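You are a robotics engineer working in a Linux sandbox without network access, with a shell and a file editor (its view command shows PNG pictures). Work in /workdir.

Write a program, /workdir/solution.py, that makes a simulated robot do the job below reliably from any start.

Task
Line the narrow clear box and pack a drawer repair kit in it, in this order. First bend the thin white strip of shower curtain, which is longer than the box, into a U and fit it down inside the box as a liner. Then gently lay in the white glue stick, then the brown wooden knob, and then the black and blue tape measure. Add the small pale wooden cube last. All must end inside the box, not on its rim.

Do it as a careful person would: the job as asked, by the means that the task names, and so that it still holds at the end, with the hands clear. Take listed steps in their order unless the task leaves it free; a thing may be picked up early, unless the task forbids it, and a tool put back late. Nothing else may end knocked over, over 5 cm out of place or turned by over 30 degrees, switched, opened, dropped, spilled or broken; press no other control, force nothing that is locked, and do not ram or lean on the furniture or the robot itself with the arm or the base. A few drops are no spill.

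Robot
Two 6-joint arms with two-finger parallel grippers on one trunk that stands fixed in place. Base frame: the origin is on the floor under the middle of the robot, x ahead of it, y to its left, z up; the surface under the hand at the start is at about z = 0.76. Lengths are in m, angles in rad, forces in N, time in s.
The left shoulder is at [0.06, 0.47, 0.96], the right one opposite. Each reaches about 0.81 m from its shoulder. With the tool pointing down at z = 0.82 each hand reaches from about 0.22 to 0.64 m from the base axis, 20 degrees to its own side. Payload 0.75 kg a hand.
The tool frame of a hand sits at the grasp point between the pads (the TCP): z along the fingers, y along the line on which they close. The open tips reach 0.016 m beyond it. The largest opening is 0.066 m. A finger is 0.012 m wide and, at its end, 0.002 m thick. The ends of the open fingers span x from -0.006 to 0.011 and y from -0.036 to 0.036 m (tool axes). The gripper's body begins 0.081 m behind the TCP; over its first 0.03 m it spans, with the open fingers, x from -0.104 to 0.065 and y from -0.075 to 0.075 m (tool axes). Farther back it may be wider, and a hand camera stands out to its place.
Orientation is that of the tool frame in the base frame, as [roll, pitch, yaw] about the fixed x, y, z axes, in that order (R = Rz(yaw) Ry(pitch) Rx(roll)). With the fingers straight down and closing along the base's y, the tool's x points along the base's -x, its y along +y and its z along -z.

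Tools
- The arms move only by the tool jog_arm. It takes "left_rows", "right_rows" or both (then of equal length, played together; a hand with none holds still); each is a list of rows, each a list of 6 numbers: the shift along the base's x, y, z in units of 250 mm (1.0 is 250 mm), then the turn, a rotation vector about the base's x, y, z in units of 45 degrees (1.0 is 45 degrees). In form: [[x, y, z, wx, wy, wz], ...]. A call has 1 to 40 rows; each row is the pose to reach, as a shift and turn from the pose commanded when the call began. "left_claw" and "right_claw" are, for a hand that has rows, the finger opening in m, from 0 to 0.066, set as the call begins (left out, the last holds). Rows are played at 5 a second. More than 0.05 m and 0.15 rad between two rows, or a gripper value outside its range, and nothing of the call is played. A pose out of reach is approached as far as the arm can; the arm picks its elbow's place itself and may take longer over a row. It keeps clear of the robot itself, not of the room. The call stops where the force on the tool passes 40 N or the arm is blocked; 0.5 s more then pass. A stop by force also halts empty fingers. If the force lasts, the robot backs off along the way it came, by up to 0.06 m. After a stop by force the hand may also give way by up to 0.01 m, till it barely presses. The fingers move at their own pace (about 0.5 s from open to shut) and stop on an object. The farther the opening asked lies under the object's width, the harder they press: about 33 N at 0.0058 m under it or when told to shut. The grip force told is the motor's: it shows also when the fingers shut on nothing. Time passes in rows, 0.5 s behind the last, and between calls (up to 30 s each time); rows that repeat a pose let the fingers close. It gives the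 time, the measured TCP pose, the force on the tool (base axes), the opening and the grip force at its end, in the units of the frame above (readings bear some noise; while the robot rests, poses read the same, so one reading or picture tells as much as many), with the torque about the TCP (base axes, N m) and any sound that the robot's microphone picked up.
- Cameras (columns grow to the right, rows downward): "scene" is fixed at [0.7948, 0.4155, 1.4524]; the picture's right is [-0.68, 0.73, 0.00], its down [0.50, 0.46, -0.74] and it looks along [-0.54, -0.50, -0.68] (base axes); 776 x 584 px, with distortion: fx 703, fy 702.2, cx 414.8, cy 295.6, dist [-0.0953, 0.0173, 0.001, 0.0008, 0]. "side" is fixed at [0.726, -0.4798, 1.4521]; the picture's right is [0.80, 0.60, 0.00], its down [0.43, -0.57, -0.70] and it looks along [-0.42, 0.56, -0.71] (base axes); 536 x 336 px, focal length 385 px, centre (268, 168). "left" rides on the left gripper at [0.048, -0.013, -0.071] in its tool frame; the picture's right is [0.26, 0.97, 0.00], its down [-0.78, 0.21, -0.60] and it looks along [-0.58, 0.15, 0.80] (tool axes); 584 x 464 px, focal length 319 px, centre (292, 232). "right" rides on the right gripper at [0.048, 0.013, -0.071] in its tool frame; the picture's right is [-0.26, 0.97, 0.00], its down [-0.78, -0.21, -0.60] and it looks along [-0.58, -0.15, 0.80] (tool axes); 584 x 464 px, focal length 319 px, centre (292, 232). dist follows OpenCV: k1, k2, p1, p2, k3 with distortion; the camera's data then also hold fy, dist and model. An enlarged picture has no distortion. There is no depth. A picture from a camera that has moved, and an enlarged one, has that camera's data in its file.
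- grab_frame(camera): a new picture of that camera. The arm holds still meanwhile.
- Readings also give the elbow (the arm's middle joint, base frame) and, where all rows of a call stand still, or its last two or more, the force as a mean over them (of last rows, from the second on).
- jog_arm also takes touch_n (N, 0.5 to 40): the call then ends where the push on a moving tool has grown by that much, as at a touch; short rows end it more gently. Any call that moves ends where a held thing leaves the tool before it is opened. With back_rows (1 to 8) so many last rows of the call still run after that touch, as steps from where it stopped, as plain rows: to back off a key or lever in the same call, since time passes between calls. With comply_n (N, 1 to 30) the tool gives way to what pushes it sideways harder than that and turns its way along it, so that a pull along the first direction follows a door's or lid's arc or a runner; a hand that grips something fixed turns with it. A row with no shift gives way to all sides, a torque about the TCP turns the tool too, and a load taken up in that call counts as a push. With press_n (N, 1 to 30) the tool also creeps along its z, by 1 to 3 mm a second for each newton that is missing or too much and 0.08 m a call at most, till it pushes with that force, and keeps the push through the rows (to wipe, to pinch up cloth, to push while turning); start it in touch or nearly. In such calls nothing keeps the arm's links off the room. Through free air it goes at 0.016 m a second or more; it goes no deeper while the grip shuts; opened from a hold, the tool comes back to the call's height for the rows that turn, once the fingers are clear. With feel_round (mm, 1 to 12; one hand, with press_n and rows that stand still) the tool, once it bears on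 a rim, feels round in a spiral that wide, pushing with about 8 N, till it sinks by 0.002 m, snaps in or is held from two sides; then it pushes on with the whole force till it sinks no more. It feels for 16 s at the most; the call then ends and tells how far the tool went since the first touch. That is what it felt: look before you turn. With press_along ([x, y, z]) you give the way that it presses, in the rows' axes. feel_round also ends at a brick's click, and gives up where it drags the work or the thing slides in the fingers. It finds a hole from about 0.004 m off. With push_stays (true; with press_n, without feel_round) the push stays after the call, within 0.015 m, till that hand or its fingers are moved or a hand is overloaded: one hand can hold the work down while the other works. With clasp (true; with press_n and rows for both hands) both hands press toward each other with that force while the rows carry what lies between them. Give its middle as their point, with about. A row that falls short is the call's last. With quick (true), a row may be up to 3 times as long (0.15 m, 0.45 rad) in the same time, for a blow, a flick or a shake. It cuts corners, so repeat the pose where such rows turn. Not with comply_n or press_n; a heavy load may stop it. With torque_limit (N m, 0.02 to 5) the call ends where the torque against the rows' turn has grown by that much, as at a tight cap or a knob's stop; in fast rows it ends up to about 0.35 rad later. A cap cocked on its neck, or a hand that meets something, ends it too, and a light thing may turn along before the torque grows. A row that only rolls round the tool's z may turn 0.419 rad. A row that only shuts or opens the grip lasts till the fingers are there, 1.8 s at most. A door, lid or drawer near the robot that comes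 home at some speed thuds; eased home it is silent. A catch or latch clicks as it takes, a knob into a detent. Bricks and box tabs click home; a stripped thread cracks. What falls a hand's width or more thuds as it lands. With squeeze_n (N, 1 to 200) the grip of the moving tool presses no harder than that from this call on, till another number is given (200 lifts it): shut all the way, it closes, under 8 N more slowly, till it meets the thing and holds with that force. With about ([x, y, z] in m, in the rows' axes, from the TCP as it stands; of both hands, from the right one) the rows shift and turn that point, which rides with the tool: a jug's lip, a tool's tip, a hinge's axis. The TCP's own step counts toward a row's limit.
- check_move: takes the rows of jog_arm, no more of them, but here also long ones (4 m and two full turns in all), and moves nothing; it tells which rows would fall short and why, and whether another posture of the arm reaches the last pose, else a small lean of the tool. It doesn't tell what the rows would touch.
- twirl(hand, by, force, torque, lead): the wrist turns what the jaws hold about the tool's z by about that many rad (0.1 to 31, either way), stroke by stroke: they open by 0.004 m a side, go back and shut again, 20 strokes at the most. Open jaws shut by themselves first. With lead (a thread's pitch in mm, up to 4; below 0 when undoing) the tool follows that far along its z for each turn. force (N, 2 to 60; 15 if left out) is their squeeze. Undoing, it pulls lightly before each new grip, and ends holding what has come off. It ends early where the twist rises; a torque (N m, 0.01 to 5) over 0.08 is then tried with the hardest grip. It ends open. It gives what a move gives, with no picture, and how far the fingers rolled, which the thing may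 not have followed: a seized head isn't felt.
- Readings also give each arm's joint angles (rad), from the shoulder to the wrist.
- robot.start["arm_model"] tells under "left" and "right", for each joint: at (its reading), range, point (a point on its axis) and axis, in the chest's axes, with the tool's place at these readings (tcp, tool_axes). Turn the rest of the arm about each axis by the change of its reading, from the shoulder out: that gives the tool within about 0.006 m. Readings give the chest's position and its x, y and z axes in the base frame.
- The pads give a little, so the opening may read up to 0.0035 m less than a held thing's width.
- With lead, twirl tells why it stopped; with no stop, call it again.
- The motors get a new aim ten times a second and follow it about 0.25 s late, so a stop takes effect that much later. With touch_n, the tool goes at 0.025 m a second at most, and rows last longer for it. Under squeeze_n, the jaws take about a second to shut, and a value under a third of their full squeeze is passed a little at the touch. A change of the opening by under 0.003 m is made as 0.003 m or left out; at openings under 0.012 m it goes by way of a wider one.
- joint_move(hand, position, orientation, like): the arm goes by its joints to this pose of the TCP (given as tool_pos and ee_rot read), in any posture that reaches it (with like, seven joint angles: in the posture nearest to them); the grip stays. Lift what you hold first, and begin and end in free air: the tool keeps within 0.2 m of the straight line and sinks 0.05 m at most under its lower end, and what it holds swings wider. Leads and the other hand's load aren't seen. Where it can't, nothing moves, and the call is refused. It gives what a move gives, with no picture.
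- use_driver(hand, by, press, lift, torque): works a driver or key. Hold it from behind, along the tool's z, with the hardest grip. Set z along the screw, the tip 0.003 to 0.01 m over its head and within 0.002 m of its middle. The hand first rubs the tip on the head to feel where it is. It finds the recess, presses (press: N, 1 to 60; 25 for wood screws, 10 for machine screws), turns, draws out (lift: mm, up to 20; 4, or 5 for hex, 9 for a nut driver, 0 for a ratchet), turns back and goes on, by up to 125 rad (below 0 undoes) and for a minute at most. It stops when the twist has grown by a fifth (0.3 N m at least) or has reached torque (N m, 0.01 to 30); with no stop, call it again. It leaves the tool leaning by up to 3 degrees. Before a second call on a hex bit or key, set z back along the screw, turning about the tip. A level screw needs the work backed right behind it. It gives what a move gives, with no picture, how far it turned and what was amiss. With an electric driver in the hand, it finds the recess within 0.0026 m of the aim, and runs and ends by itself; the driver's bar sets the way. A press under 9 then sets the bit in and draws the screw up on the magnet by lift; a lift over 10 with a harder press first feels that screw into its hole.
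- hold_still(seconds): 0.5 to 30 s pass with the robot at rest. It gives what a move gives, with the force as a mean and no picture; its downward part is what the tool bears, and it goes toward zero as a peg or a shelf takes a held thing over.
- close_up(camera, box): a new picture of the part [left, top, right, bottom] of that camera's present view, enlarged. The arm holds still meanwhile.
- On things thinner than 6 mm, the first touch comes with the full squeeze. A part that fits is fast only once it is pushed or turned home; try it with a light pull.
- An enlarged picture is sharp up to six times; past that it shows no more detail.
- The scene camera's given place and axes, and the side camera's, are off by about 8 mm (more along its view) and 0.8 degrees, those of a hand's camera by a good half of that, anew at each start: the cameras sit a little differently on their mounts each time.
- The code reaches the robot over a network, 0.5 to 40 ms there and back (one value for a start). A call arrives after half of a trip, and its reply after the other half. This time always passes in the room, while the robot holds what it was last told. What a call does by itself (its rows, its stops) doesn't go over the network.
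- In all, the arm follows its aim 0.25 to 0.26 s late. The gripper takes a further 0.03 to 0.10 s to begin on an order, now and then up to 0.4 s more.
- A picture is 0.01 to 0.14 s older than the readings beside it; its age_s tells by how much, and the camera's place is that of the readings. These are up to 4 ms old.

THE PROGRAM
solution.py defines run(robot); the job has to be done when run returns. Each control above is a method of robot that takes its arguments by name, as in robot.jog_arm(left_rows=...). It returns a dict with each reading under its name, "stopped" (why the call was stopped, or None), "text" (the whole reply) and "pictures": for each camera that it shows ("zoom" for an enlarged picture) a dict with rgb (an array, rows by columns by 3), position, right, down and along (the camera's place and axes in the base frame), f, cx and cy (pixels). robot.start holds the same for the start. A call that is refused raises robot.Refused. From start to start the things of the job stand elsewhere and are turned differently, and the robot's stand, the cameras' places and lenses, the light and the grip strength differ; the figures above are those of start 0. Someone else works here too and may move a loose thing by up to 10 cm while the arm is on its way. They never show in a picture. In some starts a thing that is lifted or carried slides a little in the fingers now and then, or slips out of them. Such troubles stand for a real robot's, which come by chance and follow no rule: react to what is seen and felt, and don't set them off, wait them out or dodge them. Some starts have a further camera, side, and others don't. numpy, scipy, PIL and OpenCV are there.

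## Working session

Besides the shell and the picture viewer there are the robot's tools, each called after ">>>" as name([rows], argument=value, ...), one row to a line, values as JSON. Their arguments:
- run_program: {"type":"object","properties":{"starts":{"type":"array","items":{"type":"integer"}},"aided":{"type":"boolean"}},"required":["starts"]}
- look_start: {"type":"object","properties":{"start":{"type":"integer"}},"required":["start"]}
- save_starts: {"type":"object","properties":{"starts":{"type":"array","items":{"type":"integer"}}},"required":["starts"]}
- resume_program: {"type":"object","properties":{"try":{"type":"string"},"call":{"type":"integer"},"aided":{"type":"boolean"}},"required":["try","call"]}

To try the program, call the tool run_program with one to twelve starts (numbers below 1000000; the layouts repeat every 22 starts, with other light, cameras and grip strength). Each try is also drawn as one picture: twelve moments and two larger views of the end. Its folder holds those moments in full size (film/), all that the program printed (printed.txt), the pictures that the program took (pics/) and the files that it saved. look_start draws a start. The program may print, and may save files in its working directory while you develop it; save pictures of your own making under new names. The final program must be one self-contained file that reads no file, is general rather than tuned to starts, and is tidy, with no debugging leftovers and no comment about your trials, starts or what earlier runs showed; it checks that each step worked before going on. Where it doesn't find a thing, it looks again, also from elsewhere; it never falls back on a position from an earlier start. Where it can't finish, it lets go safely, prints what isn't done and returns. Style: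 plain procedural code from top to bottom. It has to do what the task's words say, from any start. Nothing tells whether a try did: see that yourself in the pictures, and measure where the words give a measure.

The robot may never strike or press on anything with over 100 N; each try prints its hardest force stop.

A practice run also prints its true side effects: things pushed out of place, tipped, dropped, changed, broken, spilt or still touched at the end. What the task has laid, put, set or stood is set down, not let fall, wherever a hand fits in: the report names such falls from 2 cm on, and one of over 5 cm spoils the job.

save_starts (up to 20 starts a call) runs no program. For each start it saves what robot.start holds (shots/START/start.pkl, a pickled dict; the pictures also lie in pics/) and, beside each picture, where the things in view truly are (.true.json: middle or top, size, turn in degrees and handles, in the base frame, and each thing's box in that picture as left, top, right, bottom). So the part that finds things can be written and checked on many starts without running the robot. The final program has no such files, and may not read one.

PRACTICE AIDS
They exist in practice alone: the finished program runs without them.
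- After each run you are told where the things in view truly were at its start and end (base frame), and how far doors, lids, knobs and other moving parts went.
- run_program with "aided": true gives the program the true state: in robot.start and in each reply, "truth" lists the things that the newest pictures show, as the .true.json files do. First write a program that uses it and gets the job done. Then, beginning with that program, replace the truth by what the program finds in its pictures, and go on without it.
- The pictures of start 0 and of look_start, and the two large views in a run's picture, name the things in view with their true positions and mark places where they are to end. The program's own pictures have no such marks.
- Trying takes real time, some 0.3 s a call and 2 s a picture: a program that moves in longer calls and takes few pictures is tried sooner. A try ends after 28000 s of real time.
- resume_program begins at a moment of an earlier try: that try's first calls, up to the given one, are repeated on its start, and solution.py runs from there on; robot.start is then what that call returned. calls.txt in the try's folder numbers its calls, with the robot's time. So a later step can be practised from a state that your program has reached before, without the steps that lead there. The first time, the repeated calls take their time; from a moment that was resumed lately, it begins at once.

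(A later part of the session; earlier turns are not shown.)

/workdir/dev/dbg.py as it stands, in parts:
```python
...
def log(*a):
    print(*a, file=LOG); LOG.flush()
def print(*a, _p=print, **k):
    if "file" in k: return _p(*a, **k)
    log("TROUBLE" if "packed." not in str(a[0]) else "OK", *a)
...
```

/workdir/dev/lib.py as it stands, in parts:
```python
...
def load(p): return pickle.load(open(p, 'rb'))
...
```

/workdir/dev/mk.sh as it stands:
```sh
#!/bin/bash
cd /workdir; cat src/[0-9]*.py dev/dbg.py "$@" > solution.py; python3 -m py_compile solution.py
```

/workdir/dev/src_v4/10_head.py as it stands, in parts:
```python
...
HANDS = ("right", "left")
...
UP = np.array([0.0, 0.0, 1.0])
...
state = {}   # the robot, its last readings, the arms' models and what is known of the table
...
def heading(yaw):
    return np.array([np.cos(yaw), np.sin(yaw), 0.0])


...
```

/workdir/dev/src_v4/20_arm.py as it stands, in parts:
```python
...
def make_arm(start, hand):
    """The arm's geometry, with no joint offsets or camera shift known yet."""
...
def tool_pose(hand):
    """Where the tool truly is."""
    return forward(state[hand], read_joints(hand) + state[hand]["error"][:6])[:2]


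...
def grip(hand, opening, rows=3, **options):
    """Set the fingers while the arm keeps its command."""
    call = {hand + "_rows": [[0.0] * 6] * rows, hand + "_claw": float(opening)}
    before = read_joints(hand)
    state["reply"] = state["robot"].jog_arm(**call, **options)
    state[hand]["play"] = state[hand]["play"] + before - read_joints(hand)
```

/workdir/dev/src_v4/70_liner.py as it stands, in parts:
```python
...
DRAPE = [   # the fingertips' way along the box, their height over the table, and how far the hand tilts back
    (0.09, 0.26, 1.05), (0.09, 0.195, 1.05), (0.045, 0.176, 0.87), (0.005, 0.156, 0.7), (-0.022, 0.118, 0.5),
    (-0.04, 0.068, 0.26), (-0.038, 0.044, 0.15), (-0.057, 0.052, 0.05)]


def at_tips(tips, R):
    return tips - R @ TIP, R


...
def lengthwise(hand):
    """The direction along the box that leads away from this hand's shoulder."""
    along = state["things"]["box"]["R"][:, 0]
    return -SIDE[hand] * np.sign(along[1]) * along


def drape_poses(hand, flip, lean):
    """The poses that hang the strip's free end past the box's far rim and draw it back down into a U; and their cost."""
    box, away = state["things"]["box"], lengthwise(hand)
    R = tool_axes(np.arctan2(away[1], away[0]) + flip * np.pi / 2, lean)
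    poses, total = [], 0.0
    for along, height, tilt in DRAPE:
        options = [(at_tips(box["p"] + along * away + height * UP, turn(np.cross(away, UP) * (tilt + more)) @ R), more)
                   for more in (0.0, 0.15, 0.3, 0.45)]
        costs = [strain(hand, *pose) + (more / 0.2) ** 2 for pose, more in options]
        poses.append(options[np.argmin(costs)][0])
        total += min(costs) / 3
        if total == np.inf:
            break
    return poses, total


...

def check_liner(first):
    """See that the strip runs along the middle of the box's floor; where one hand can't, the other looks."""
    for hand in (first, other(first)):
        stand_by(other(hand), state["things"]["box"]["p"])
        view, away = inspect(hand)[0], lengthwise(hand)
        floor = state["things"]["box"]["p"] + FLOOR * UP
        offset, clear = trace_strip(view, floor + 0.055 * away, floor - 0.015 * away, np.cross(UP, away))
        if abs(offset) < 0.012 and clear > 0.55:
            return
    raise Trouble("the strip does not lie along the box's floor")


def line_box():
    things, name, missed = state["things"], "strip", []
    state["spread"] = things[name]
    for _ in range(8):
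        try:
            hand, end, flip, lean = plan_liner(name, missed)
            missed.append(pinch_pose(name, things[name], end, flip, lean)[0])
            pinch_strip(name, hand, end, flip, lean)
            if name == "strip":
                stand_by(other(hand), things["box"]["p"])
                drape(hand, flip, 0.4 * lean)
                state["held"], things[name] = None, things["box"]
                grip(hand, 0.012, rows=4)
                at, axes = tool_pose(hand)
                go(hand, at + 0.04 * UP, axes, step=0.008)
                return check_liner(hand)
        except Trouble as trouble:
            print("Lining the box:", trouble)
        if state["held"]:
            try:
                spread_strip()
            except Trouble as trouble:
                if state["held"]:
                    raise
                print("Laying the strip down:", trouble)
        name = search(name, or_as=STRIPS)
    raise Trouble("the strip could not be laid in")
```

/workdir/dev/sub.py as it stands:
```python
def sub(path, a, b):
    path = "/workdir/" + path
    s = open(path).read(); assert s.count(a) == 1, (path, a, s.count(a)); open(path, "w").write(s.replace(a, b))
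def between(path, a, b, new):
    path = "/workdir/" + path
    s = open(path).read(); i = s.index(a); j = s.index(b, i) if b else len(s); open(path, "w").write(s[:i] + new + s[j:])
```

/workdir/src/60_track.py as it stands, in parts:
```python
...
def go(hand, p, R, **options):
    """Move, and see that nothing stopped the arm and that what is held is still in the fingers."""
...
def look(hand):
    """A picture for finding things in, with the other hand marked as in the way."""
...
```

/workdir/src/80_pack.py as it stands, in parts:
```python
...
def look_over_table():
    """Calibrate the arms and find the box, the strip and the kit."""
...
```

View /tmp/m.png

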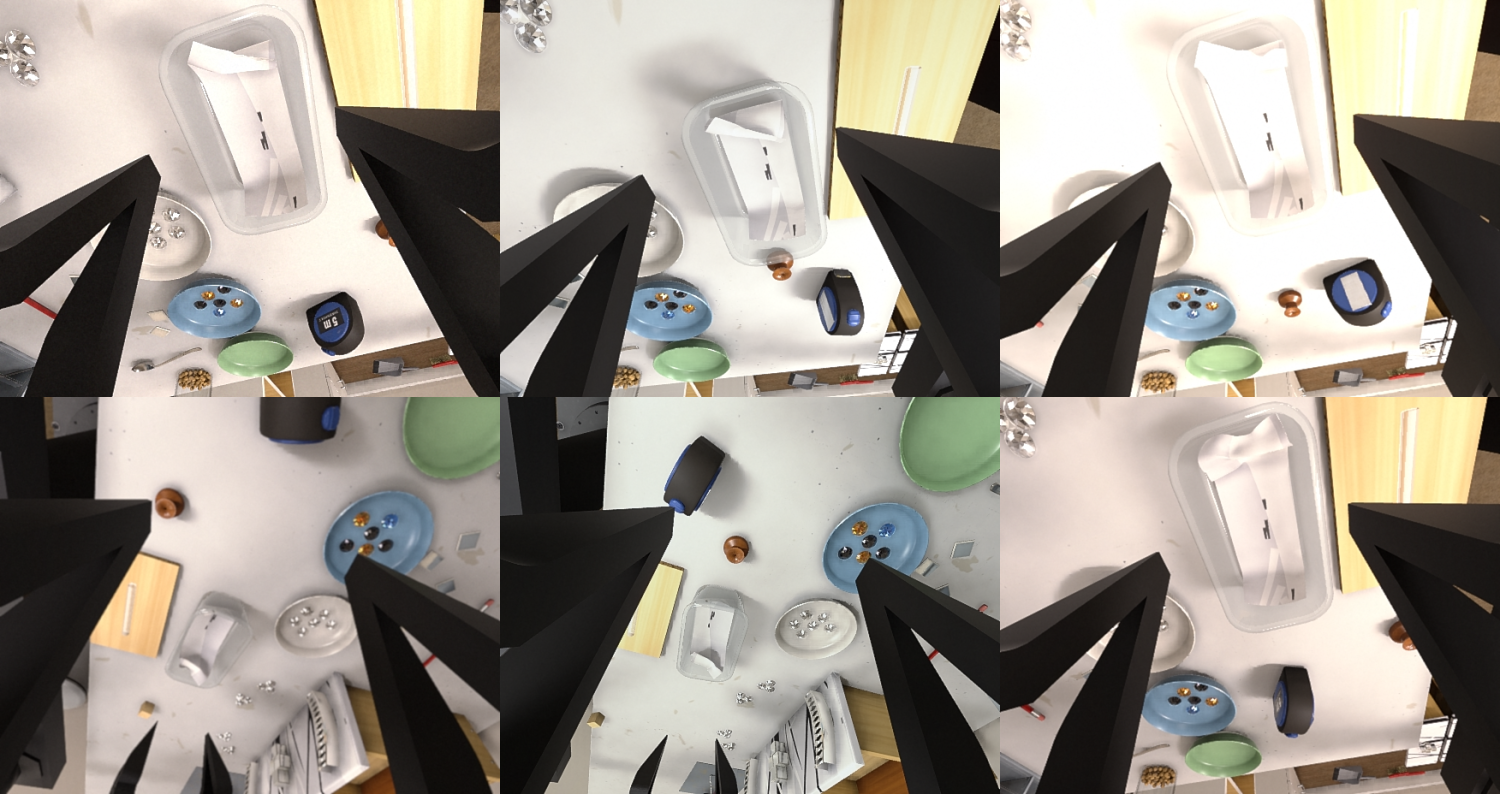

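```bash
cd /workdir/dev && cat > e23.py <<'E'

import re
S = int(re.findall(r"start(\d+)", os.getcwd())[-1])
def corners(tag):
    look("left"); T = state["robot"].truth; t, b = T.get("shower curtain scrap"), T.get("ring box")
    if not t or not b: return log("CORNERS", tag, "unseen")
    c = np.array(t["own_corners"]); a = heading(np.radians(b["yaw"])); a *= np.sign(a[1]); x = np.cross(a, UP)
    L = np.c_[(c - b["centre"]) @ a, (c - b["centre"]) @ x, c[:, 2] - 0.76] * 1e3
    L = L[np.lexsort((L[:, 1], [0, 0, 1, 1] if L[0, 0] < L[3, 0] else [1, 1, 0, 0]))]
    log("CORNERS", tag, " ".join("%d/%d/%d" % tuple(q) for q in L), "box %.3f %.3f %d" % (*b["centre"][:2], b["yaw"]))
TUCK = [(-0.03, 0.085), (-0.025, 0.03), (-0.047, 0.022), (-0.058, 0.05), (-0.058, 0.09)]
def main(robot):
    global check_liner
    state.update(robot=robot, reply=robot.start, things={}, packed=[], tried=[], held=None)
    for hand in HANDS: state[hand] = make_arm(robot.start, hand)
    look_over_table()
    def check_liner(hand):
        corners("released")
        R = tool_pose(hand)[1]; box, away = state["things"]["box"], lengthwise(hand)
        for k, (along, height) in enumerate(TUCK):
            go(hand, *at_tips(box["p"] + along * away + height * UP, R), step=0.008, within=0.002 if k < 3 else None, claw=0.0)
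        corners("tucked")
        robot.hold_still(seconds=30); corners("30s")
        robot.hold_still(seconds=30); corners("60s")
    line_box()
_run = main
E
./mk.sh dev/e23.py
```

```text
(no output)
```

>>> run_program(starts=[112,113,110,114,116,73], aided=true)

```text
start 112: the program ran to its end; ended at 221 s after 132 calls; force stops 0; side effects: none; picture: runs/044_start112/film.png
truly, at the start (base frame, m): shower curtain scrap middle [0.37, -0.2, 0.761], its own corners [[0.264, -0.178, 0.76], [0.268, -0.238, 0.76], [0.476, -0.222, 0.76], [0.472, -0.162, 0.76]], 100% lying open; ring box top [0.407, 0.002, 0.764], turned -97.0 degrees; glue stick middle [0.28, 0.0, 0.774], turned 0.0 degrees; old wooden knob middle [0.307, 0.18, 0.773], turned 177.0 degrees; tape measure middle [0.407, 0.311, 0.793], turned 20.0 degrees; wooden block middle [0.342, -0.266, 0.772], turned 161.0 degrees; ring box middle [0.407, 0.002, 0.79], turned -97.0 degrees; black gem middle [0.532, 0.205, 0.767], turned 67.0 degrees; trial board middle [0.28, 0.0, 0.764], turned -90.0 degrees; orange gem middle [0.53, 0.242, 0.767], turned 91.0 degrees; blue dish middle [0.555, 0.225, 0.773], turned -90.0 degrees; black gem middle [0.552, 0.231, 0.767], turned -136.0 degrees; orange gem middle [0.559, 0.209, 0.767], turned -83.0 degrees; clear gem middle [0.536, 0.088, 0.767], turned 155.0 degrees; blue gem middle [0.563, 0.252, 0.767], turned -90.0 degrees; clear gem middle [0.528, 0.063, 0.767], turned -137.0 degrees
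truly, at the end (base frame, m): shower curtain scrap middle [0.406, -0.006, 0.781], its own corners [[0.372, -0.067, 0.823], [0.418, -0.073, 0.816], [0.447, 0.054, 0.813], [0.394, 0.07, 0.811]], 71% lying open; ring box top [0.406, -0.001, 0.764], turned -99.0 degrees; glue stick middle [0.28, 0.0, 0.774], turned 0.0 degrees; old wooden knob middle [0.307, 0.18, 0.773], turned 177.0 degrees; tape measure middle [0.407, 0.311, 0.793], turned 20.0 degrees; wooden block middle [0.342, -0.266, 0.772], turned 161.0 degrees; ring box middle [0.406, -0.001, 0.79], turned -99.0 degrees; trial board middle [0.28, 0.0, 0.764], turned -90.0 degrees; gem cluster middle [0.552, -0.116, 0.763], turned -70.0 degrees; gem cluster middle [0.524, -0.178, 0.763], turned -15.0 degrees; clear gem middle [0.528, 0.063, 0.767], turned -137.0 degrees; clear gem middle [0.549, 0.047, 0.767], turned -8.0 degrees; clear gem middle [0.536, 0.088, 0.767], turned 155.0 degrees; clear gem middle [0.557, 0.071, 0.767], turned -133.0 degrees; white dish middle [0.555, 0.075, 0.773], turned -90.0 degrees; clear gem middle [0.564, 0.093, 0.767], turned -67.0 degrees

start 113: the program ran to its end; ended at 216 s after 126 calls; force stops 0; side effects: none; picture: runs/044_start113/film.png
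truly, at the start (base frame, m): shower curtain scrap middle [0.37, -0.2, 0.761], its own corners [[0.264, -0.178, 0.76], [0.268, -0.238, 0.76], [0.476, -0.222, 0.76], [0.472, -0.162, 0.76]], 100% lying open; ring box top [0.404, 0.019, 0.764], turned 97.0 degrees; glue stick middle [0.28, 0.0, 0.774], turned 0.0 degrees; old wooden knob middle [0.393, 0.16, 0.773], turned 146.0 degrees; tape measure middle [0.322, 0.232, 0.793], turned -104.0 degrees; wooden block middle [0.235, -0.369, 0.772], turned 129.0 degrees; ring box middle [0.404, 0.019, 0.79], turned 97.0 degrees; trial board middle [0.28, 0.0, 0.764], turned -90.0 degrees; gem cluster middle [0.524, -0.178, 0.763], turned -15.0 degrees; gem cluster middle [0.552, -0.116, 0.763], turned -70.0 degrees; gem cluster middle [0.537, -0.337, 0.763], turned 40.0 degrees; clear gem middle [0.528, 0.063, 0.767], turned -137.0 degrees; clear gem middle [0.549, 0.047, 0.767], turned -8.0 degrees; clear gem middle [0.536, 0.088, 0.767], turned 155.0 degrees; white dish middle [0.555, 0.075, 0.773], turned -90.0 degrees; clear gem middle [0.557, 0.071, 0.767], turned -133.0 degrees
truly, at the end (base frame, m): shower curtain scrap middle [0.405, 0.01, 0.78], its own corners [[0.391, -0.058, 0.826], [0.431, -0.048, 0.793], [0.429, 0.08, 0.802], [0.374, 0.084, 0.803]], 71% lying open; ring box top [0.404, 0.019, 0.764], turned 97.0 degrees; glue stick middle [0.28, 0.0, 0.774], turned 0.0 degrees; old wooden knob middle [0.393, 0.16, 0.773], turned 146.0 degrees; tape measure middle [0.322, 0.232, 0.793], turned -104.0 degrees; wooden block middle [0.235, -0.369, 0.772], turned 129.0 degrees; ring box middle [0.404, 0.019, 0.79], turned 97.0 degrees; trial board middle [0.28, 0.0, 0.764], turned -90.0 degrees; clear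 gem middle [0.528, 0.063, 0.767], turned -137.0 degrees; clear gem middle [0.549, 0.047, 0.767], turned -8.0 degrees; gem cluster middle [0.552, -0.116, 0.763], turned -70.0 degrees; clear gem middle [0.536, 0.088, 0.767], turned 155.0 degrees; white dish middle [0.555, 0.075, 0.773], turned -90.0 degrees; clear gem middle [0.557, 0.071, 0.767], turned -133.0 degrees; gem cluster middle [0.524, -0.178, 0.763], turned -15.0 degrees; clear gem middle [0.564, 0.093, 0.767], turned -67.0 degrees

start 110: the program ran to its end; ended at 225 s after 131 calls; force stops 0; side effects: none; picture: runs/044_start110/film.png
truly, at the start (base frame, m): shower curtain scrap middle [0.37, -0.2, 0.761], its own corners [[0.264, -0.178, 0.76], [0.268, -0.238, 0.76], [0.476, -0.222, 0.76], [0.472, -0.162, 0.76]], 100% lying open; ring box top [0.4, 0.0, 0.764], turned -90.0 degrees; glue stick middle [0.28, 0.0, 0.774], turned 0.0 degrees; old wooden knob middle [0.42, 0.259, 0.773], turned -31.0 degrees; tape measure middle [0.333, 0.239, 0.793], turned -162.0 degrees; wooden block middle [0.459, -0.262, 0.772], turned -40.0 degrees; ring box middle [0.4, 0.0, 0.79], turned -90.0 degrees; trial board middle [0.28, 0.0, 0.764], turned -90.0 degrees; gem cluster middle [0.524, -0.178, 0.763], turned -15.0 degrees; gem cluster middle [0.552, -0.116, 0.763], turned -70.0 degrees; black gem middle [0.532, 0.205, 0.767], turned 67.0 degrees; orange gem middle [0.53, 0.242, 0.767], turned 91.0 degrees; clear gem middle [0.536, 0.088, 0.767], turned 154.0 degrees; clear gem middle [0.528, 0.063, 0.767], turned -137.0 degrees; clear gem middle [0.549, 0.047, 0.767], turned -8.0 degrees; blue dish middle [0.555, 0.225, 0.773], turned -90.0 degrees
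truly, at the end (base frame, m): shower curtain scrap middle [0.397, -0.008, 0.781], its own corners [[0.368, -0.068, 0.808], [0.412, -0.079, 0.821], [0.424, 0.062, 0.815], [0.368, 0.057, 0.817]], 70% lying open; ring box top [0.398, -0.005, 0.764], turned -91.0 degrees; glue stick middle [0.28, 0.0, 0.774], turned 0.0 degrees; old wooden knob middle [0.42, 0.259, 0.773], turned -31.0 degrees; tape measure middle [0.333, 0.239, 0.793], turned -162.0 degrees; wooden block middle [0.459, -0.262, 0.772], turned -40.0 degrees; ring box middle [0.398, -0.005, 0.79], turned -91.0 degrees; trial board middle [0.28, 0.0, 0.764], turned -90.0 degrees; gem cluster middle [0.552, -0.116, 0.763], turned -70.0 degrees; clear gem middle [0.528, 0.063, 0.767], turned -137.0 degrees; gem cluster middle [0.524, -0.178, 0.763], turned -15.0 degrees; clear gem middle [0.549, 0.047, 0.767], turned -8.0 degrees; clear gem middle [0.536, 0.088, 0.767], turned 154.0 degrees; clear gem middle [0.557, 0.071, 0.767], turned -133.0 degrees; white dish middle [0.555, 0.075, 0.773], turned -90.0 degrees; clear gem middle [0.564, 0.093, 0.767], turned -67.0 degrees

start 114: the program ran to its end; ended at 206 s after 120 calls; force stops 0; side effects: none; picture: runs/044_start114/film.png
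truly, at the start (base frame, m): shower curtain scrap middle [0.42, -0.25, 0.761], its own corners [[0.313, -0.228, 0.76], [0.318, -0.288, 0.76], [0.526, -0.272, 0.76], [0.522, -0.212, 0.76]], 100% lying open; ring box top [0.45, -0.05, 0.764], turned -90.0 degrees; glue stick middle [0.33, -0.05, 0.774], turned 0.0 degrees; old wooden knob middle [0.356, 0.239, 0.773], turned 145.0 degrees; tape measure middle [0.447, 0.085, 0.793], turned 90.0 degrees; wooden block middle [0.446, -0.483, 0.772], turned -96.0 degrees; ring box middle [0.45, -0.05, 0.79], turned -90.0 degrees; trial board middle [0.33, -0.05, 0.764], turned -90.0 degrees; clear gem middle [0.578, 0.013, 0.767], turned -137.0 degrees; clear gem middle [0.586, 0.038, 0.767], turned 154.0 degrees; black gem middle [0.582, 0.155, 0.767], turned 67.0 degrees; orange gem middle [0.58, 0.192, 0.767], turned 91.0 degrees; white dish middle [0.605, 0.025, 0.773], turned -90.0 degrees; clear gem middle [0.599, -0.003, 0.767], turned -8.0 degrees; clear gem middle [0.607, 0.021, 0.767], turned -133.0 degrees; clear gem middle [0.614, 0.043, 0.767], turned -67.0 degrees
truly, at the end (base frame, m): shower curtain scrap middle [0.448, -0.058, 0.781], its own corners [[0.427, -0.125, 0.827], [0.465, -0.124, 0.793], [0.482, 0.007, 0.806], [0.427, 0.016, 0.807]], 71% lying open; ring box top [0.449, -0.052, 0.764], turned -91.0 degrees; glue stick middle [0.33, -0.05, 0.774], turned 0.0 degrees; old wooden knob middle [0.356, 0.239, 0.773], turned 145.0 degrees; tape measure middle [0.447, 0.085, 0.793], turned 90.0 degrees; wooden block middle [0.446, -0.483, 0.772], turned -96.0 degrees; ring box middle [0.449, -0.052, 0.79], turned -91.0 degrees; trial board middle [0.33, -0.05, 0.764], turned -90.0 degrees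; gem cluster middle [0.602, -0.166, 0.763], turned -70.0 degrees; clear gem middle [0.578, 0.013, 0.767], turned -137.0 degrees; gem cluster middle [0.574, -0.228, 0.763], turned -15.0 degrees; clear gem middle [0.599, -0.003, 0.767], turned -8.0 degrees; clear gem middle [0.586, 0.038, 0.767], turned 154.0 degrees; clear gem middle [0.607, 0.021, 0.767], turned -133.0 degrees; white dish middle [0.605, 0.025, 0.773], turned -90.0 degrees; clear gem middle [0.614, 0.043, 0.767], turned -67.0 degrees

start 116: the program ran to its end; ended at 221 s after 129 calls; force stops 0; side effects: none; picture: runs/044_start116/film.png
truly, at the start (base frame, m): shower curtain scrap middle [0.37, -0.2, 0.761], its own corners [[0.264, -0.178, 0.76], [0.268, -0.238, 0.76], [0.476, -0.222, 0.76], [0.472, -0.162, 0.76]], 100% lying open; ring box top [0.4, 0.0, 0.764], turned -90.0 degrees; glue stick middle [0.28, 0.0, 0.774], turned 0.0 degrees; old wooden knob middle [0.268, 0.176, 0.773], turned -113.0 degrees; tape measure middle [0.416, 0.237, 0.793], turned 65.0 degrees; wooden block middle [0.339, -0.269, 0.772], turned 163.0 degrees; ring box middle [0.4, 0.0, 0.79], turned -90.0 degrees; gem cluster middle [0.524, -0.178, 0.763], turned -15.0 degrees; trial board middle [0.28, 0.0, 0.764], turned -90.0 degrees; gem cluster middle [0.537, -0.337, 0.763], turned 40.0 degrees; gem cluster middle [0.552, -0.116, 0.763], turned -70.0 degrees; black gem middle [0.532, 0.205, 0.767], turned 67.0 degrees; clear gem middle [0.536, 0.088, 0.767], turned 155.0 degrees; clear gem middle [0.528, 0.063, 0.767], turned -137.0 degrees; orange gem middle [0.53, 0.242, 0.767], turned 91.0 degrees; white dish middle [0.555, 0.075, 0.773], turned -90.0 degrees
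truly, at the end (base frame, m): shower curtain scrap middle [0.398, -0.004, 0.781], its own corners [[0.378, -0.073, 0.822], [0.42, -0.068, 0.791], [0.427, 0.064, 0.811], [0.371, 0.063, 0.817]], 71% lying open; ring box top [0.4, -0.001, 0.764], turned -90.0 degrees; glue stick middle [0.28, 0.0, 0.774], turned 0.0 degrees; old wooden knob middle [0.268, 0.176, 0.773], turned -113.0 degrees; tape measure middle [0.416, 0.237, 0.793], turned 65.0 degrees; wooden block middle [0.339, -0.269, 0.772], turned 163.0 degrees; ring box middle [0.4, -0.001, 0.79], turned -90.0 degrees; trial board middle [0.28, 0.0, 0.764], turned -90.0 degrees; gem cluster middle [0.552, -0.116, 0.763], turned -70.0 degrees; clear gem middle [0.528, 0.063, 0.767], turned -137.0 degrees; gem cluster middle [0.524, -0.178, 0.763], turned -15.0 degrees; clear gem middle [0.549, 0.047, 0.767], turned -8.0 degrees; clear gem middle [0.536, 0.088, 0.767], turned 155.0 degrees; clear gem middle [0.557, 0.071, 0.767], turned -133.0 degrees; white dish middle [0.555, 0.075, 0.773], turned -90.0 degrees; clear gem middle [0.564, 0.093, 0.767], turned -67.0 degrees

start 73: the program ran to its end; ended at 224 s after 132 calls; force stops 0; side effects: none; picture: runs/044_start73/film.png
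truly, at the start (base frame, m): shower curtain scrap middle [0.37, -0.2, 0.761], its own corners [[0.264, -0.178, 0.76], [0.268, -0.238, 0.76], [0.476, -0.222, 0.76], [0.472, -0.162, 0.76]], 100% lying open; ring box top [0.4, 0.0, 0.764], turned -90.0 degrees; glue stick middle [0.28, 0.0, 0.774], turned 0.0 degrees; old wooden knob middle [0.365, 0.235, 0.773], turned 61.0 degrees; tape measure middle [0.361, 0.147, 0.793], turned -176.0 degrees; wooden block middle [0.38, -0.338, 0.772], turned -83.0 degrees; ring box middle [0.4, 0.0, 0.79], turned -90.0 degrees; trial board middle [0.28, 0.0, 0.764], turned -90.0 degrees; clear gem middle [0.528, 0.063, 0.767], turned -137.0 degrees; clear gem middle [0.536, 0.088, 0.767], turned 154.0 degrees; black gem middle [0.532, 0.205, 0.767], turned 67.0 degrees; orange gem middle [0.53, 0.242, 0.767], turned 91.0 degrees; white dish middle [0.555, 0.075, 0.773], turned -90.0 degrees; clear gem middle [0.557, 0.071, 0.767], turned -133.0 degrees; clear gem middle [0.549, 0.047, 0.767], turned -8.0 degrees; clear gem middle [0.564, 0.093, 0.767], turned -67.0 degrees
truly, at the end (base frame, m): shower curtain scrap middle [0.398, -0.006, 0.781], its own corners [[0.376, -0.072, 0.822], [0.414, -0.073, 0.791], [0.428, 0.063, 0.808], [0.372, 0.062, 0.815]], 70% lying open; ring box top [0.4, -0.002, 0.764], turned -91.0 degrees; glue stick middle [0.28, 0.0, 0.774], turned 0.0 degrees; old wooden knob middle [0.365, 0.235, 0.773], turned 61.0 degrees; tape measure middle [0.361, 0.147, 0.793], turned -176.0 degrees; wooden block middle [0.38, -0.338, 0.772], turned -83.0 degrees; ring box middle [0.4, -0.002, 0.79], turned -91.0 degrees; trial board middle [0.28, 0.0, 0.764], turned -90.0 degrees; gem cluster middle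 [0.552, -0.116, 0.763], turned -70.0 degrees; gem cluster middle [0.524, -0.178, 0.763], turned -15.0 degrees; clear gem middle [0.528, 0.063, 0.767], turned -137.0 degrees; clear gem middle [0.549, 0.047, 0.767], turned -8.0 degrees; clear gem middle [0.536, 0.088, 0.767], turned 154.0 degrees; clear gem middle [0.557, 0.071, 0.767], turned -133.0 degrees; white dish middle [0.555, 0.075, 0.773], turned -90.0 degrees; clear gem middle [0.564, 0.093, 0.767], turned -67.0 degrees
```

```bash
cd /workdir && for f in runs/044*/log.txt; do echo $f; grep -E "CORNERS|TROUBLE|STOP|Error" $f | cut -c1-150; done
```

```text
runs/044_start110/log.txt
CORNERS released -64/-28/49 -75/14/60 63/-30/55 66/25/53 box 0.400 0.000 -90
CORNERS tucked -63/-28/48 -73/15/60 61/-31/56 67/24/54 box 0.398 -0.005 -91
CORNERS 30s -63/-28/48 -73/15/60 61/-31/56 67/24/54 box 0.398 -0.005 -91
CORNERS 60s -63/-28/48 -73/15/60 61/-31/56 67/24/54 box 0.398 -0.005 -91
runs/044_start112/log.txt
CORNERS released -71/-25/61 -72/17/38 67/-23/51 60/31/52 box 0.407 0.002 -97
CORNERS tucked -70/-23/62 -69/23/55 68/-22/51 60/31/52 box 0.406 -0.001 -99
CORNERS 30s -70/-23/62 -69/23/55 68/-22/51 60/31/52 box 0.406 -0.001 -99
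CORNERS 60s -70/-23/62 -69/23/55 68/-22/51 60/31/52 box 0.406 -0.001 -99
runs/044_start113/log.txt
CORNERS released -71/-26/63 -71/17/37 68/-22/43 57/32/41 box 0.404 0.019 97
CORNERS tucked -74/-22/65 -69/18/33 68/-21/43 57/32/42 box 0.404 0.019 97
CORNERS 30s -74/-22/65 -69/18/33 68/-21/43 57/32/42 box 0.404 0.019 97
CORNERS 60s -74/-22/65 -69/18/33 68/-21/43 57/32/42 box 0.404 0.019 97
runs/044_start114/log.txt
CORNERS released -72/-25/63 -72/17/37 66/-24/47 60/30/46 box 0.450 -0.050 -90
CORNERS tucked -73/-20/66 -71/17/33 67/-23/47 59/31/46 box 0.449 -0.052 -91
CORNERS 30s -73/-20/66 -71/17/33 67/-23/47 59/31/46 box 0.449 -0.052 -91
CORNERS 60s -73/-20/66 -71/17/33 67/-23/47 59/31/46 box 0.449 -0.052 -91
runs/044_start116/log.txt
CORNERS released -65/-29/60 -72/16/37 64/-29/56 65/26/51 box 0.400 0.000 -90
CORNERS tucked -72/-22/61 -67/19/31 64/-29/56 65/26/51 box 0.400 -0.001 -90
CORNERS 30s -72/-22/61 -67/19/31 64/-29/56 65/26/51 box 0.400 -0.001 -90
CORNERS 60s -72/-22/61 -67/19/31 64/-29/56 65/26/51 box 0.400 -0.001 -90
runs/044_start73/log.txt
CORNERS released -64/-29/57 -72/13/35 63/-29/54 65/26/49 box 0.400 0.000 -90
CORNERS tucked -70/-22/61 -70/15/31 63/-29/54 65/26/48 box 0.400 -0.002 -91
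CORNERS 30s -70/-22/61 -70/15/31 63/-29/54 65/26/48 box 0.400 -0.002 -91
CORNERS 60s -70/-22/61 -70/15/31 63/-29/54 65/26/48 box 0.400 -0.002 -91
```

```bash
cd /workdir && for s in 112 113; do grep -B5 -A2 "^INSPECT" runs/043_start$s/log.txt | head -8 | cut -c1-150; sed -n 108,114p runs/043_start$s/calls.txt | cut -c1-150; done; grep -l resume dev/*.py; ls runs/043_start113 | head -30 | tr '\n' ' '
cat > dev/e24.py <<'E'

import re
S = int(re.findall(r"start(\d+)", os.getcwd())[-1])
def corners(tag):
    look("left"); T = state["robot"].truth; t, b = T.get("shower curtain scrap"), T.get("ring box")
    if not t or not b: return log("CORNERS", tag, "unseen")
    c = np.array(t["own_corners"]); a = heading(np.radians(b["yaw"])); a *= np.sign(a[1]); x = np.cross(a, UP)
    L = np.c_[(c - b["centre"]) @ a, (c - b["centre"]) @ x, c[:, 2] - 0.76] * 1e3
    L = L[np.lexsort((L[:, 1], [0, 0, 1, 1] if L[0, 0] < L[3, 0] else [1, 1, 0, 0]))]
    log("CORNERS", tag, " ".join("%d/%d/%d" % tuple(q) for q in L), "box %.3f %.3f %d" % (*b["centre"][:2], b["yaw"]))
TUCK = [(-0.02, 0.085), (-0.02, 0.035), (-0.045, 0.03), (-0.055, 0.05), (-0.058, 0.09)]
def main(robot):
    state.update(pickle.load(open("/workdir/runs/043_start%d/state_stick.pkl" % S, "rb")))
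    state.update(robot=robot, reply=robot.start, packed=[], tried=[], held=None)
    hand = "right"
    for h in HANDS: state[h]["play"] = np.zeros(6)
    corners("released")
    R = tool_pose(hand)[1]; box, away = state["things"]["box"], lengthwise(hand)
    for k, (along, height) in enumerate(TUCK):
        go(hand, *at_tips(box["p"] + along * away + height * UP, R), step=0.008, within=0.002 if k < 3 else None, claw=0.0)
    corners("tucked")
    robot.hold_still(seconds=30); corners("30s")
    robot.hold_still(seconds=30); corners("60s")
_run = main
E
dev/mk.sh dev/e24.py
```

```text
SKEW_ON_RIM -> (np.float64(0.004500000000000046), np.float32(0.9999343))
  move r [ 0.397 -0.035  0.044] err [-0.4 -0.9  0.4] 0.2 F [ -8. -15.   3.] gap 0.0015 #108 
  move r [ 0.395 -0.054  0.052] err [-1.1  0.1 -0.2] 0.4 F [3. 7. 2.] gap 0.0015 #110 
  grip r 0.0120 gap 0.0116 #111
  move r [ 0.394 -0.055  0.091] err [1.  1.5 1.4] 0.1 F [ 0. -1. -8.] gap 0.0116 #112 
INSPECT  #112
  move r [ 0.395 -0.054  0.13 ] err [0.7 1.5 0.7] 0.1 F [ 1. -1. -8.] gap 0.0116 #113 
  move r [ 0.397 -0.041  0.154] err [-0.4 -0.7 -4.8] 2.7 F [-16. -19.  -3.] gap 0.0659 #114 
108 143.8 s jog_arm
109 144.9 s jog_arm
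110 145.7 s jog_arm
111 147.2 s jog_arm
112 148.9 s jog_arm
113 150.2 s jog_arm
114 153.5 s jog_arm
SKEW_ON_RIM -> (np.float64(0.006000000000000047), np.float32(0.9981055))
  move r [ 0.41  -0.018  0.044] err [-0.6 -1.5 -0.9] 0.2 F [-11. -16.   2.] gap 0.0016 #108 
  move r [ 0.413 -0.036  0.052] err [1.3 1.4 3.3] 0.4 F [ 8. 11. -2.] gap 0.0016 #110 
  grip r 0.0120 gap 0.0117 #111
  move r [ 0.414 -0.036  0.095] err [-0.1  1.1 -2. ] 0.6 F [ 0. -1. -8.] gap 0.0117 #112 
INSPECT  #112
  move r [ 0.414 -0.035  0.13 ] err [ 0.2  1.5 -0.6] 0.4 F [-1. -1. -8.] gap 0.0117 #113 
  move r [ 0.417 -0.063  0.154] err [-0.8 -0.2 -1.4] 2.7 F [-18. -19.  -5.] gap 0.0655 #114 
108 146.8 s jog_arm
109 147.9 s jog_arm
110 148.6 s jog_arm
111 150.2 s jog_arm
112 151.9 s jog_arm
113 153.1 s jog_arm
114 156.4 s jog_arm
dev/e11.py
dev/e12.py
dev/e13.py
dev/e6.py
dev/e7.py
dev/e8.py
dev/e9.py
calls.txt film film.png log.txt pics printed.txt solution.py state.pkl state_cube.pkl state_knob.pkl state_stick.pkl state_strip.pkl state_tape.pkl survey.pkl v001.pkl v002.pkl v003.pkl v004.pkl v005.pkl v006.pkl v007.pkl v008.pkl v009.pkl v010.pkl v011.pkl v012.pkl v013.pkl v014.pkl v015.pkl v016.pkl 
```

>>> resume_program(try="043_start113", call=112, aided=true)

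```text
start 113: the program ran to its end; ended at 227 s after 18 calls; force stops 0; side effects: none; picture: runs/045_start113/film.png
truly, at the start (base frame, m): shower curtain scrap middle [0.37, -0.2, 0.761], its own corners [[0.264, -0.178, 0.76], [0.268, -0.238, 0.76], [0.476, -0.222, 0.76], [0.472, -0.162, 0.76]], 100% lying open; ring box top [0.404, 0.019, 0.764], turned 97.0 degrees; glue stick middle [0.28, 0.0, 0.774], turned 0.0 degrees; old wooden knob middle [0.393, 0.16, 0.773], turned 146.0 degrees; tape measure middle [0.322, 0.232, 0.793], turned -104.0 degrees; wooden block middle [0.235, -0.369, 0.772], turned 129.0 degrees; ring box middle [0.404, 0.019, 0.79], turned 97.0 degrees; trial board middle [0.28, 0.0, 0.764], turned -90.0 degrees; gem cluster middle [0.524, -0.178, 0.763], turned -15.0 degrees; gem cluster middle [0.552, -0.116, 0.763], turned -70.0 degrees; gem cluster middle [0.537, -0.337, 0.763], turned 40.0 degrees; clear gem middle [0.528, 0.063, 0.767], turned -137.0 degrees; clear gem middle [0.549, 0.047, 0.767], turned -8.0 degrees; clear gem middle [0.536, 0.088, 0.767], turned 155.0 degrees; white dish middle [0.555, 0.075, 0.773], turned -90.0 degrees; clear gem middle [0.557, 0.071, 0.767], turned -133.0 degrees
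truly, at the end (base frame, m): shower curtain scrap middle [0.405, 0.012, 0.779], its own corners [[0.385, -0.041, 0.815], [0.434, -0.05, 0.82], [0.422, 0.085, 0.799], [0.368, 0.078, 0.807]], 69% lying open; ring box top [0.404, 0.019, 0.764], turned 97.0 degrees; glue stick middle [0.28, 0.0, 0.774], turned 0.0 degrees; old wooden knob middle [0.393, 0.16, 0.773], turned 146.0 degrees; tape measure middle [0.322, 0.232, 0.793], turned -104.0 degrees; wooden block middle [0.235, -0.369, 0.772], turned 129.0 degrees; ring box middle [0.404, 0.019, 0.79], turned 97.0 degrees; trial board middle [0.28, 0.0, 0.764], turned -90.0 degrees; clear gem middle [0.528, 0.063, 0.767], turned -137.0 degrees; clear gem middle [0.549, 0.047, 0.767], turned -8.0 degrees; gem cluster middle [0.552, -0.116, 0.763], turned -70.0 degrees; clear gem middle [0.536, 0.088, 0.767], turned 155.0 degrees; gem cluster middle [0.524, -0.178, 0.763], turned -15.0 degrees; white dish middle [0.555, 0.075, 0.773], turned -90.0 degrees; clear gem middle [0.557, 0.071, 0.767], turned -133.0 degrees; clear gem middle [0.564, 0.093, 0.767], turned -67.0 degrees
```

>>> resume_program(try="043_start112", call=112, aided=true)

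```text
start 112: the program ran to its end; ended at 223 s after 17 calls; force stops 0; side effects: none; picture: runs/046_start112/film.png
truly, at the start (base frame, m): shower curtain scrap middle [0.37, -0.2, 0.761], its own corners [[0.264, -0.178, 0.76], [0.268, -0.238, 0.76], [0.476, -0.222, 0.76], [0.472, -0.162, 0.76]], 100% lying open; ring box top [0.407, 0.002, 0.764], turned -97.0 degrees; glue stick middle [0.28, 0.0, 0.774], turned 0.0 degrees; old wooden knob middle [0.307, 0.18, 0.773], turned 177.0 degrees; tape measure middle [0.407, 0.311, 0.793], turned 20.0 degrees; wooden block middle [0.342, -0.266, 0.772], turned 161.0 degrees; ring box middle [0.407, 0.002, 0.79], turned -97.0 degrees; black gem middle [0.532, 0.205, 0.767], turned 67.0 degrees; trial board middle [0.28, 0.0, 0.764], turned -90.0 degrees; orange gem middle [0.53, 0.242, 0.767], turned 91.0 degrees; blue dish middle [0.555, 0.225, 0.773], turned -90.0 degrees; black gem middle [0.552, 0.231, 0.767], turned -136.0 degrees; orange gem middle [0.559, 0.209, 0.767], turned -83.0 degrees; clear gem middle [0.536, 0.088, 0.767], turned 155.0 degrees; blue gem middle [0.563, 0.252, 0.767], turned -90.0 degrees; clear gem middle [0.528, 0.063, 0.767], turned -137.0 degrees
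truly, at the end (base frame, m): shower curtain scrap middle [0.403, -0.004, 0.78], its own corners [[0.371, -0.057, 0.81], [0.413, -0.077, 0.821], [0.437, 0.062, 0.812], [0.382, 0.064, 0.817]], 69% lying open; ring box top [0.404, -0.001, 0.764], turned -97.0 degrees; glue stick middle [0.28, 0.0, 0.774], turned 0.0 degrees; old wooden knob middle [0.307, 0.18, 0.773], turned 177.0 degrees; tape measure middle [0.407, 0.311, 0.793], turned 20.0 degrees; wooden block middle [0.342, -0.266, 0.772], turned 161.0 degrees; ring box middle [0.404, -0.001, 0.79], turned -97.0 degrees; trial board middle [0.28, 0.0, 0.764], turned -90.0 degrees; gem cluster middle [0.552, -0.116, 0.763], turned -70.0 degrees; clear gem middle [0.528, 0.063, 0.767], turned -137.0 degrees; gem cluster middle [0.524, -0.178, 0.763], turned -15.0 degrees; clear gem middle [0.549, 0.047, 0.767], turned -8.0 degrees; clear gem middle [0.536, 0.088, 0.767], turned 155.0 degrees; clear gem middle [0.557, 0.071, 0.767], turned -133.0 degrees; white dish middle [0.555, 0.075, 0.773], turned -90.0 degrees; clear gem middle [0.564, 0.093, 0.767], turned -67.0 degrees
```

```bash
cd /workdir && for f in $(ls -d runs/04[5-9]*); do echo $f; grep -E "CORNERS|TROUBLE|STOP|Error" $f/log.txt | cut -c1-150; done
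```

```text
runs/045_start113
CORNERS released -41/-24/57 -70/17/61 63/-27/47 62/26/39 box 0.404 0.019 97
CORNERS tucked -57/-26/54 -72/21/59 62/-28/47 63/25/39 box 0.404 0.019 97
CORNERS 30s -57/-26/54 -72/21/59 62/-28/47 63/25/39 box 0.404 0.019 97
CORNERS 60s -57/-26/54 -72/21/59 62/-28/47 63/25/39 box 0.404 0.019 97
runs/046_start112
CORNERS released -52/-24/56 -74/17/60 62/-28/54 64/26/49 box 0.407 0.002 -97
CORNERS tucked -59/-25/50 -74/18/60 61/-29/56 66/25/52 box 0.404 -0.001 -97
CORNERS 30s -59/-25/50 -74/18/60 61/-29/56 66/25/52 box 0.404 -0.001 -97
CORNERS 60s -59/-25/50 -74/18/60 61/-29/56 66/25/52 box 0.404 -0.001 -97
```

```bash
cd /workdir/dev && cat > /tmp/ed.py <<'E'
from sub import *
sub('src/70_liner.py','''(-0.057, 0.052, 0.05)]
''','''(-0.057, 0.052, 0.05)]
TUCK = [(-0.02, 0.09, 0.05), (-0.02, 0.035, 0.05), (-0.043, 0.03, 0.0), (-0.054, 0.05, 0.0), (-0.055, 0.09, 0.0)]
''')
sub('src/70_liner.py','''def drape_poses(hand, flip, lean):
    """The poses that hang the strip's free end past the box's far rim and draw it back down into a U; and their cost."""
''','''def drape_poses(hand, flip, lean, way=DRAPE):
    """The poses that hang the strip's free end past the box's far rim and draw it back down into a U; and their cost."""
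''')
sub('src/70_liner.py','for along, height, tilt in DRAPE:','for along, height, tilt in way:')
sub('src/70_liner.py','''def check_liner(first):''','''def tuck_in(hand, flip):
    """Let go of the strip, and stroke its end, which the pinch has creased, against the box's wall."""
    state["held"], state["things"]["strip"] = None, state["things"]["box"]
    grip(hand, 0.012, rows=4)
    at, axes = tool_pose(hand)
    go(hand, at + 0.04 * UP, axes, step=0.008)
    poses, cost = drape_poses(hand, flip, 0.0, TUCK)
    for pose in poses if cost < np.inf else ():
        go(hand, *pose, step=0.008, within=0.003, claw=0.0)


def check_liner(first):''')
sub('src/70_liner.py','''                state["held"], things[name] = None, things["box"]
                grip(hand, 0.012, rows=4)
                at, axes = tool_pose(hand)
                go(hand, at + 0.04 * UP, axes, step=0.008)
''','''                tuck_in(hand, flip)
''')
E
PYTHONPATH=. python3 /tmp/ed.py; cd ..; grep -A45 "^PACK stick" runs/043_start117/log.txt | grep -v "  move" | cut -c1-160;  grep -A60 "^PACK stick" runs/043_start117/log.txt | tail -16| grep -v "  move" | cut -c1-160; grep -A48 "^PACK cube" runs/043_start111/log.txt | cut -c1-160; python3 - <<'E'
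import json,glob
f=glob.glob('/workdir/shots/200/pics/*scene*.true.json')[0]
for t in json.load(open(f)):
    if isinstance(t,dict) and t.get('name')=='tape measure': print(t)
E
```

```text
PACK stick #117
TAKE ('stick', 'left', 'lean 0.00', 'cost 9.3 room 0.0120 0.0022', (-1, -1)) #117
  look 8 l  box [0.4, 0.0, 0.79] y-90.0 t0 stick [0.324, -0.039, 0.775] y0.0 t90
  fit stick [8] [0.2802 0.0034 0.7676] y90.3 moved [2.5 1.7 0. ] clear 0.06 seen 0.85
  fit stick [8] [ 0.2661 -0.0137  0.7676] y87.7 moved [-11.6 -15.4   0. ] clear 0.14 seen 0.71
  look 9 l  box [0.4, 0.0, 0.79] y-90.0 t0 stick [0.324, -0.039, 0.775] y0.0 t90
  fit stick [9] [0.281  0.0054 0.7676] y90.2 moved [3.4 3.7 0. ] clear 0.09 seen 0.82
  fit stick [9] [ 0.2901 -0.0112  0.7676] y90.7 moved [ 12.4 -12.9   0. ] clear 0.20 seen 1.00
TROUBLE Packing the stick: the stick is not where it was
SEARCH stick #126
  look 10 l  box [0.4, 0.0, 0.79] y-90.0 t0 stick [0.324, -0.039, 0.775] y0.0 t90
  look 11 l  box [0.4, 0.0, 0.79] y-90.0 t0 stick [0.324, -0.039, 0.775] y0.0 t90
  look 12 l  box [0.4, 0.0, 0.79] y-90.0 t0 stick [0.324, -0.039, 0.775] y0.0 t90
find stick 3 None
find stick 3 None
  look 13 r  box [0.4, 0.0, 0.79] y-90.0 t0 stick [0.324, -0.039, 0.775] y0.0 t90
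  look 14 r  box [0.4, 0.0, 0.79] y-90.0 t0 stick [0.324, -0.039, 0.775] y0.0 t90
  look 15 r  box [0.4, 0.0, 0.79] y-90.0 t0 stick [0.324, -0.039, 0.775] y0.0 t90
find stick 6 (array([ 0.3209, -0.0368,  0.7676]), np.float64(90.1), np.float64(0.77), np.float64(6.0))
SEARCH -> stick
TAKE ('stick', 'right', 'lean 0.30', 'cost 26.9 room 0.0007 0.0017', (-1, -1)) #147
  look 16 r  box [0.4, 0.0, 0.79] y-90.0 t0 stick [0.324, -0.039, 0.775] y0.0 t90
  fit stick [16] [ 0.3214 -0.0361  0.7676] y-89.0 moved [0.5 0.8 0. ] clear 0.81 seen 0.65
  fit stick [16] [ 0.3212 -0.0333  0.7676] y-88.9 moved [0.3 3.5 0. ] clear 0.81 seen 0.66
  look 17 r  box [0.4, 0.0, 0.79] y-90.0 t0 stick [0.324, -0.039, 0.775] y0.0 t90
  fit stick [17] [ 0.3213 -0.036   0.7676] y-89.6 moved [0.4 0.8 0. ] clear 0.80 seen 0.71
  fit stick [17] [ 0.3214 -0.032   0.7676] y-89.6 moved [0.4 4.8 0. ] clear 0.79 seen 0.72
TROUBLE Packing the stick: the stick is not where it was
SEARCH stick #155
SEARCH stick #155
  look 18 r  box [0.4, 0.0, 0.79] y-90.0 t0 stick [0.324, -0.039, 0.775] y0.0 t90
  look 19 r  box [0.4, 0.0, 0.79] y-90.0 t0 stick [0.324, -0.039, 0.775] y0.0 t90
  look 20 r  box [0.4, 0.0, 0.79] y-90.0 t0 stick [0.324, -0.039, 0.775] y0.0 t90
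  look 21 r  box [0.4, 0.0, 0.79] y-90.0 t0 stick [0.324, -0.039, 0.775] y0.0 t90
find stick 4 (array([ 0.321 , -0.0376,  0.7676]), np.float64(90.7), np.float64(0.78), np.float64(4.0))
SEARCH -> stick
TAKE ('stick', 'right', 'lean 0.45', 'cost 28.0 room 0.0024 0.0000', (-1, -1)) #169
PACK cube #239
TAKE ('cube', 'right', 'lean 0.00', 'cost 1.8 room 0.0120 0.0056', (-1, 1)) #239
  move l [0.371 0.268 0.254] err [ 3.5 -1.6  7.1] 0.6 F [12. -8.  4.] gap 0.0656 #240 
  move r [ 0.286 -0.396  0.13 ] err [ 0.1  1.1 -1.6] 0.9 F [11.  5.  0.] gap 0.0438 #241 
  move r [ 0.286 -0.396  0.039] err [-1.3 -0.6  0.3] 0.1 F [2. 2. 7.] gap 0.0438 #242 
  look 22 r  box [0.4, 0.0, 0.79] y-90.0 t0 cube [0.256, -0.472, 0.772] y117.0 t0
  fit cube [22] [ 0.2855 -0.3959  0.7614] y-153.2 moved [0. 0. 0.] clear 0.00 seen 1.00
  fit cube [22] [ 0.2855 -0.3959  0.7614] y-163.5 moved [0. 0. 0.] clear 0.00 seen 1.00
  move r [ 0.286 -0.396  0.079] err [0.3 0.4 0.9] 0.5 F [  0.  -1. -10.] gap 0.0438 #245 
  look 23 r  box [0.4, 0.0, 0.79] y-90.0 t0 cube [0.256, -0.472, 0.772] y117.0 t0
  fit cube [23] [ 0.2855 -0.3959  0.7614] y-153.2 moved [0. 0. 0.] clear 0.00 seen 1.00
  fit cube [23] [ 0.2855 -0.3959  0.7614] y-153.2 moved [0. 0. 0.] clear 0.00 seen 1.00
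TROUBLE Packing the cube: the cube is not where it was
SEARCH cube #247
  move l [0.293 0.361 0.284] err [ 0.1 -2.   2.3] 1.3 F [11. -5.  4.] gap 0.0656 #248 
  move r [ 0.287 -0.395  0.13 ] err [-0.4 -0.4 -1.6] 0.5 F [  2.  -1. -10.] gap 0.0438 #249 
  move r [ 0.375 -0.445  0.184] err [ 0.8  1.  -4.4] 2.3 F [-13.   0.  -5.] gap 0.0656 #250 
  look 24 r  box [0.4, 0.0, 0.79] y-90.0 t0 cube [0.256, -0.472, 0.772] y117.0 t0
  move r [ 0.323 -0.491  0.184] err [2.3 0.1 3.8] 1.0 F [13. -0.  3.] gap 0.0656 #253 
  look 25 r  box [0.4, 0.0, 0.79] y-90.0 t0 cube [0.256, -0.472, 0.772] y117.0 t0
  move r [ 0.252 -0.493  0.184] err [-0.3  0.7  3. ] 0.4 F [11.  0.  1.] gap 0.0656 #256 
  look 26 r  box [0.4, 0.0, 0.79] y-90.0 t0 cube [0.256, -0.472, 0.772] y117.0 t0
find cube 3 (array([ 0.2537, -0.4771,  0.7614]), np.float64(26.6), np.float64(0.84), np.float64(2.1))
SEARCH -> cube
TAKE ('cube', 'right', 'lean 0.30', 'cost 1.9 room 0.0107 0.0054', (-1, 1)) #258
  move l [0.371 0.268 0.254] err [-0.2 -0.2 -5.7] 1.5 F [-11.   7.  -4.] gap 0.0656 #259 
  move r [ 0.256 -0.476  0.13 ] err [0.2 0.1 0.8] 0.7 F [ 9. -2.  2.] gap 0.0438 #260 
  move r [ 0.256 -0.476  0.039] err [-0.5  1.  -1.3] 0.1 F [-8. -1.  5.] gap 0.0438 #262 
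  look 27 r  box [0.4, 0.0, 0.79] y-90.0 t0 cube [0.256, -0.472, 0.772] y117.0 t0
  fit cube [27] [ 0.2523 -0.4763  0.7614] y-153.6 moved [-1.4  0.8  0. ] clear 0.78 seen 1.00
  fit cube [27] [ 0.2523 -0.4764  0.7614] y-153.3 moved [-1.4  0.7  0. ] clear 0.77 seen 1.00
  move r [ 0.255 -0.475  0.039] err [ 0.6 -0.4  0.6] 0.4 F [10. -3. -8.] gap 0.0438 #265 
  move r [ 0.255 -0.475  0.012] err [ 0.5  0.7 22. ] 0.4 F [ 2. -1.  6.] gap 0.0438 #266 out of reach
TROUBLE Packing the cube: the right arm was stopped: out of reach
SEARCH cube #266
  move l [0.293 0.361 0.284] err [0.5 1.  5.2] 0.9 F [13. -5.  5.] gap 0.0656 #267 
  move r [ 0.254 -0.474  0.075] err [-3.5 -0.5 -4. ] 0.9 F [  2.   2. -12.] gap 0.0438 #268 
  move r [ 0.254 -0.474  0.13 ] err [ 0.1 -0.1 -1.6] 0.2 F [  2.  -2. -10.] gap 0.0438 #269 
  move r [ 0.342 -0.525  0.184] err [ 0.9  0.1 -2.4] 2.1 F [-11.   1.  -4.] gap 0.0656 #270 
  look 28 r  box [0.4, 0.0, 0.79] y-90.0 t0 cube [0.256, -0.472, 0.772] y117.0 t0
  move r [ 0.289 -0.572  0.184] err [0.2 0.3 2.8] 1.1 F [12. -5.  4.] gap 0.0656 #273 
  look 29 r  box [0.4, 0.0, 0.79] y-90.0 t0 cube [0.256, -0.472, 0.772] y117.0 t0
  move r [ 0.219 -0.573  0.184] err [0.5 0.2 1.4] 0.3 F [11. -7.  1.] gap 0.0656 #276 
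  look 30 r  box [0.4, 0.0, 0.79] y-90.0 t0 cube [0.256, -0.472, 0.772] y117.0 t0
find cube 3 (array([ 0.2537, -0.4774,  0.7614]), np.float64(117.6), np.float64(0.85), np.float64(3.0))
SEARCH -> cube
TAKE ('cube', 'right', 'lean 0.15', 'cost 2.7 room 0.0112 0.0047', (-1, 1)) #278
  move l [0.371 0.268 0.254] err [ 0.7 -0.9 -5.9] 1.3 F [-12.   8.  -4.] gap 0.0656 #279 
  move r [ 0.255 -0.477  0.13 ] err [ 1.3 -0.3 -0.7] 1.2 F [ 0. -2.  8.] gap 0.0438 #280 
```

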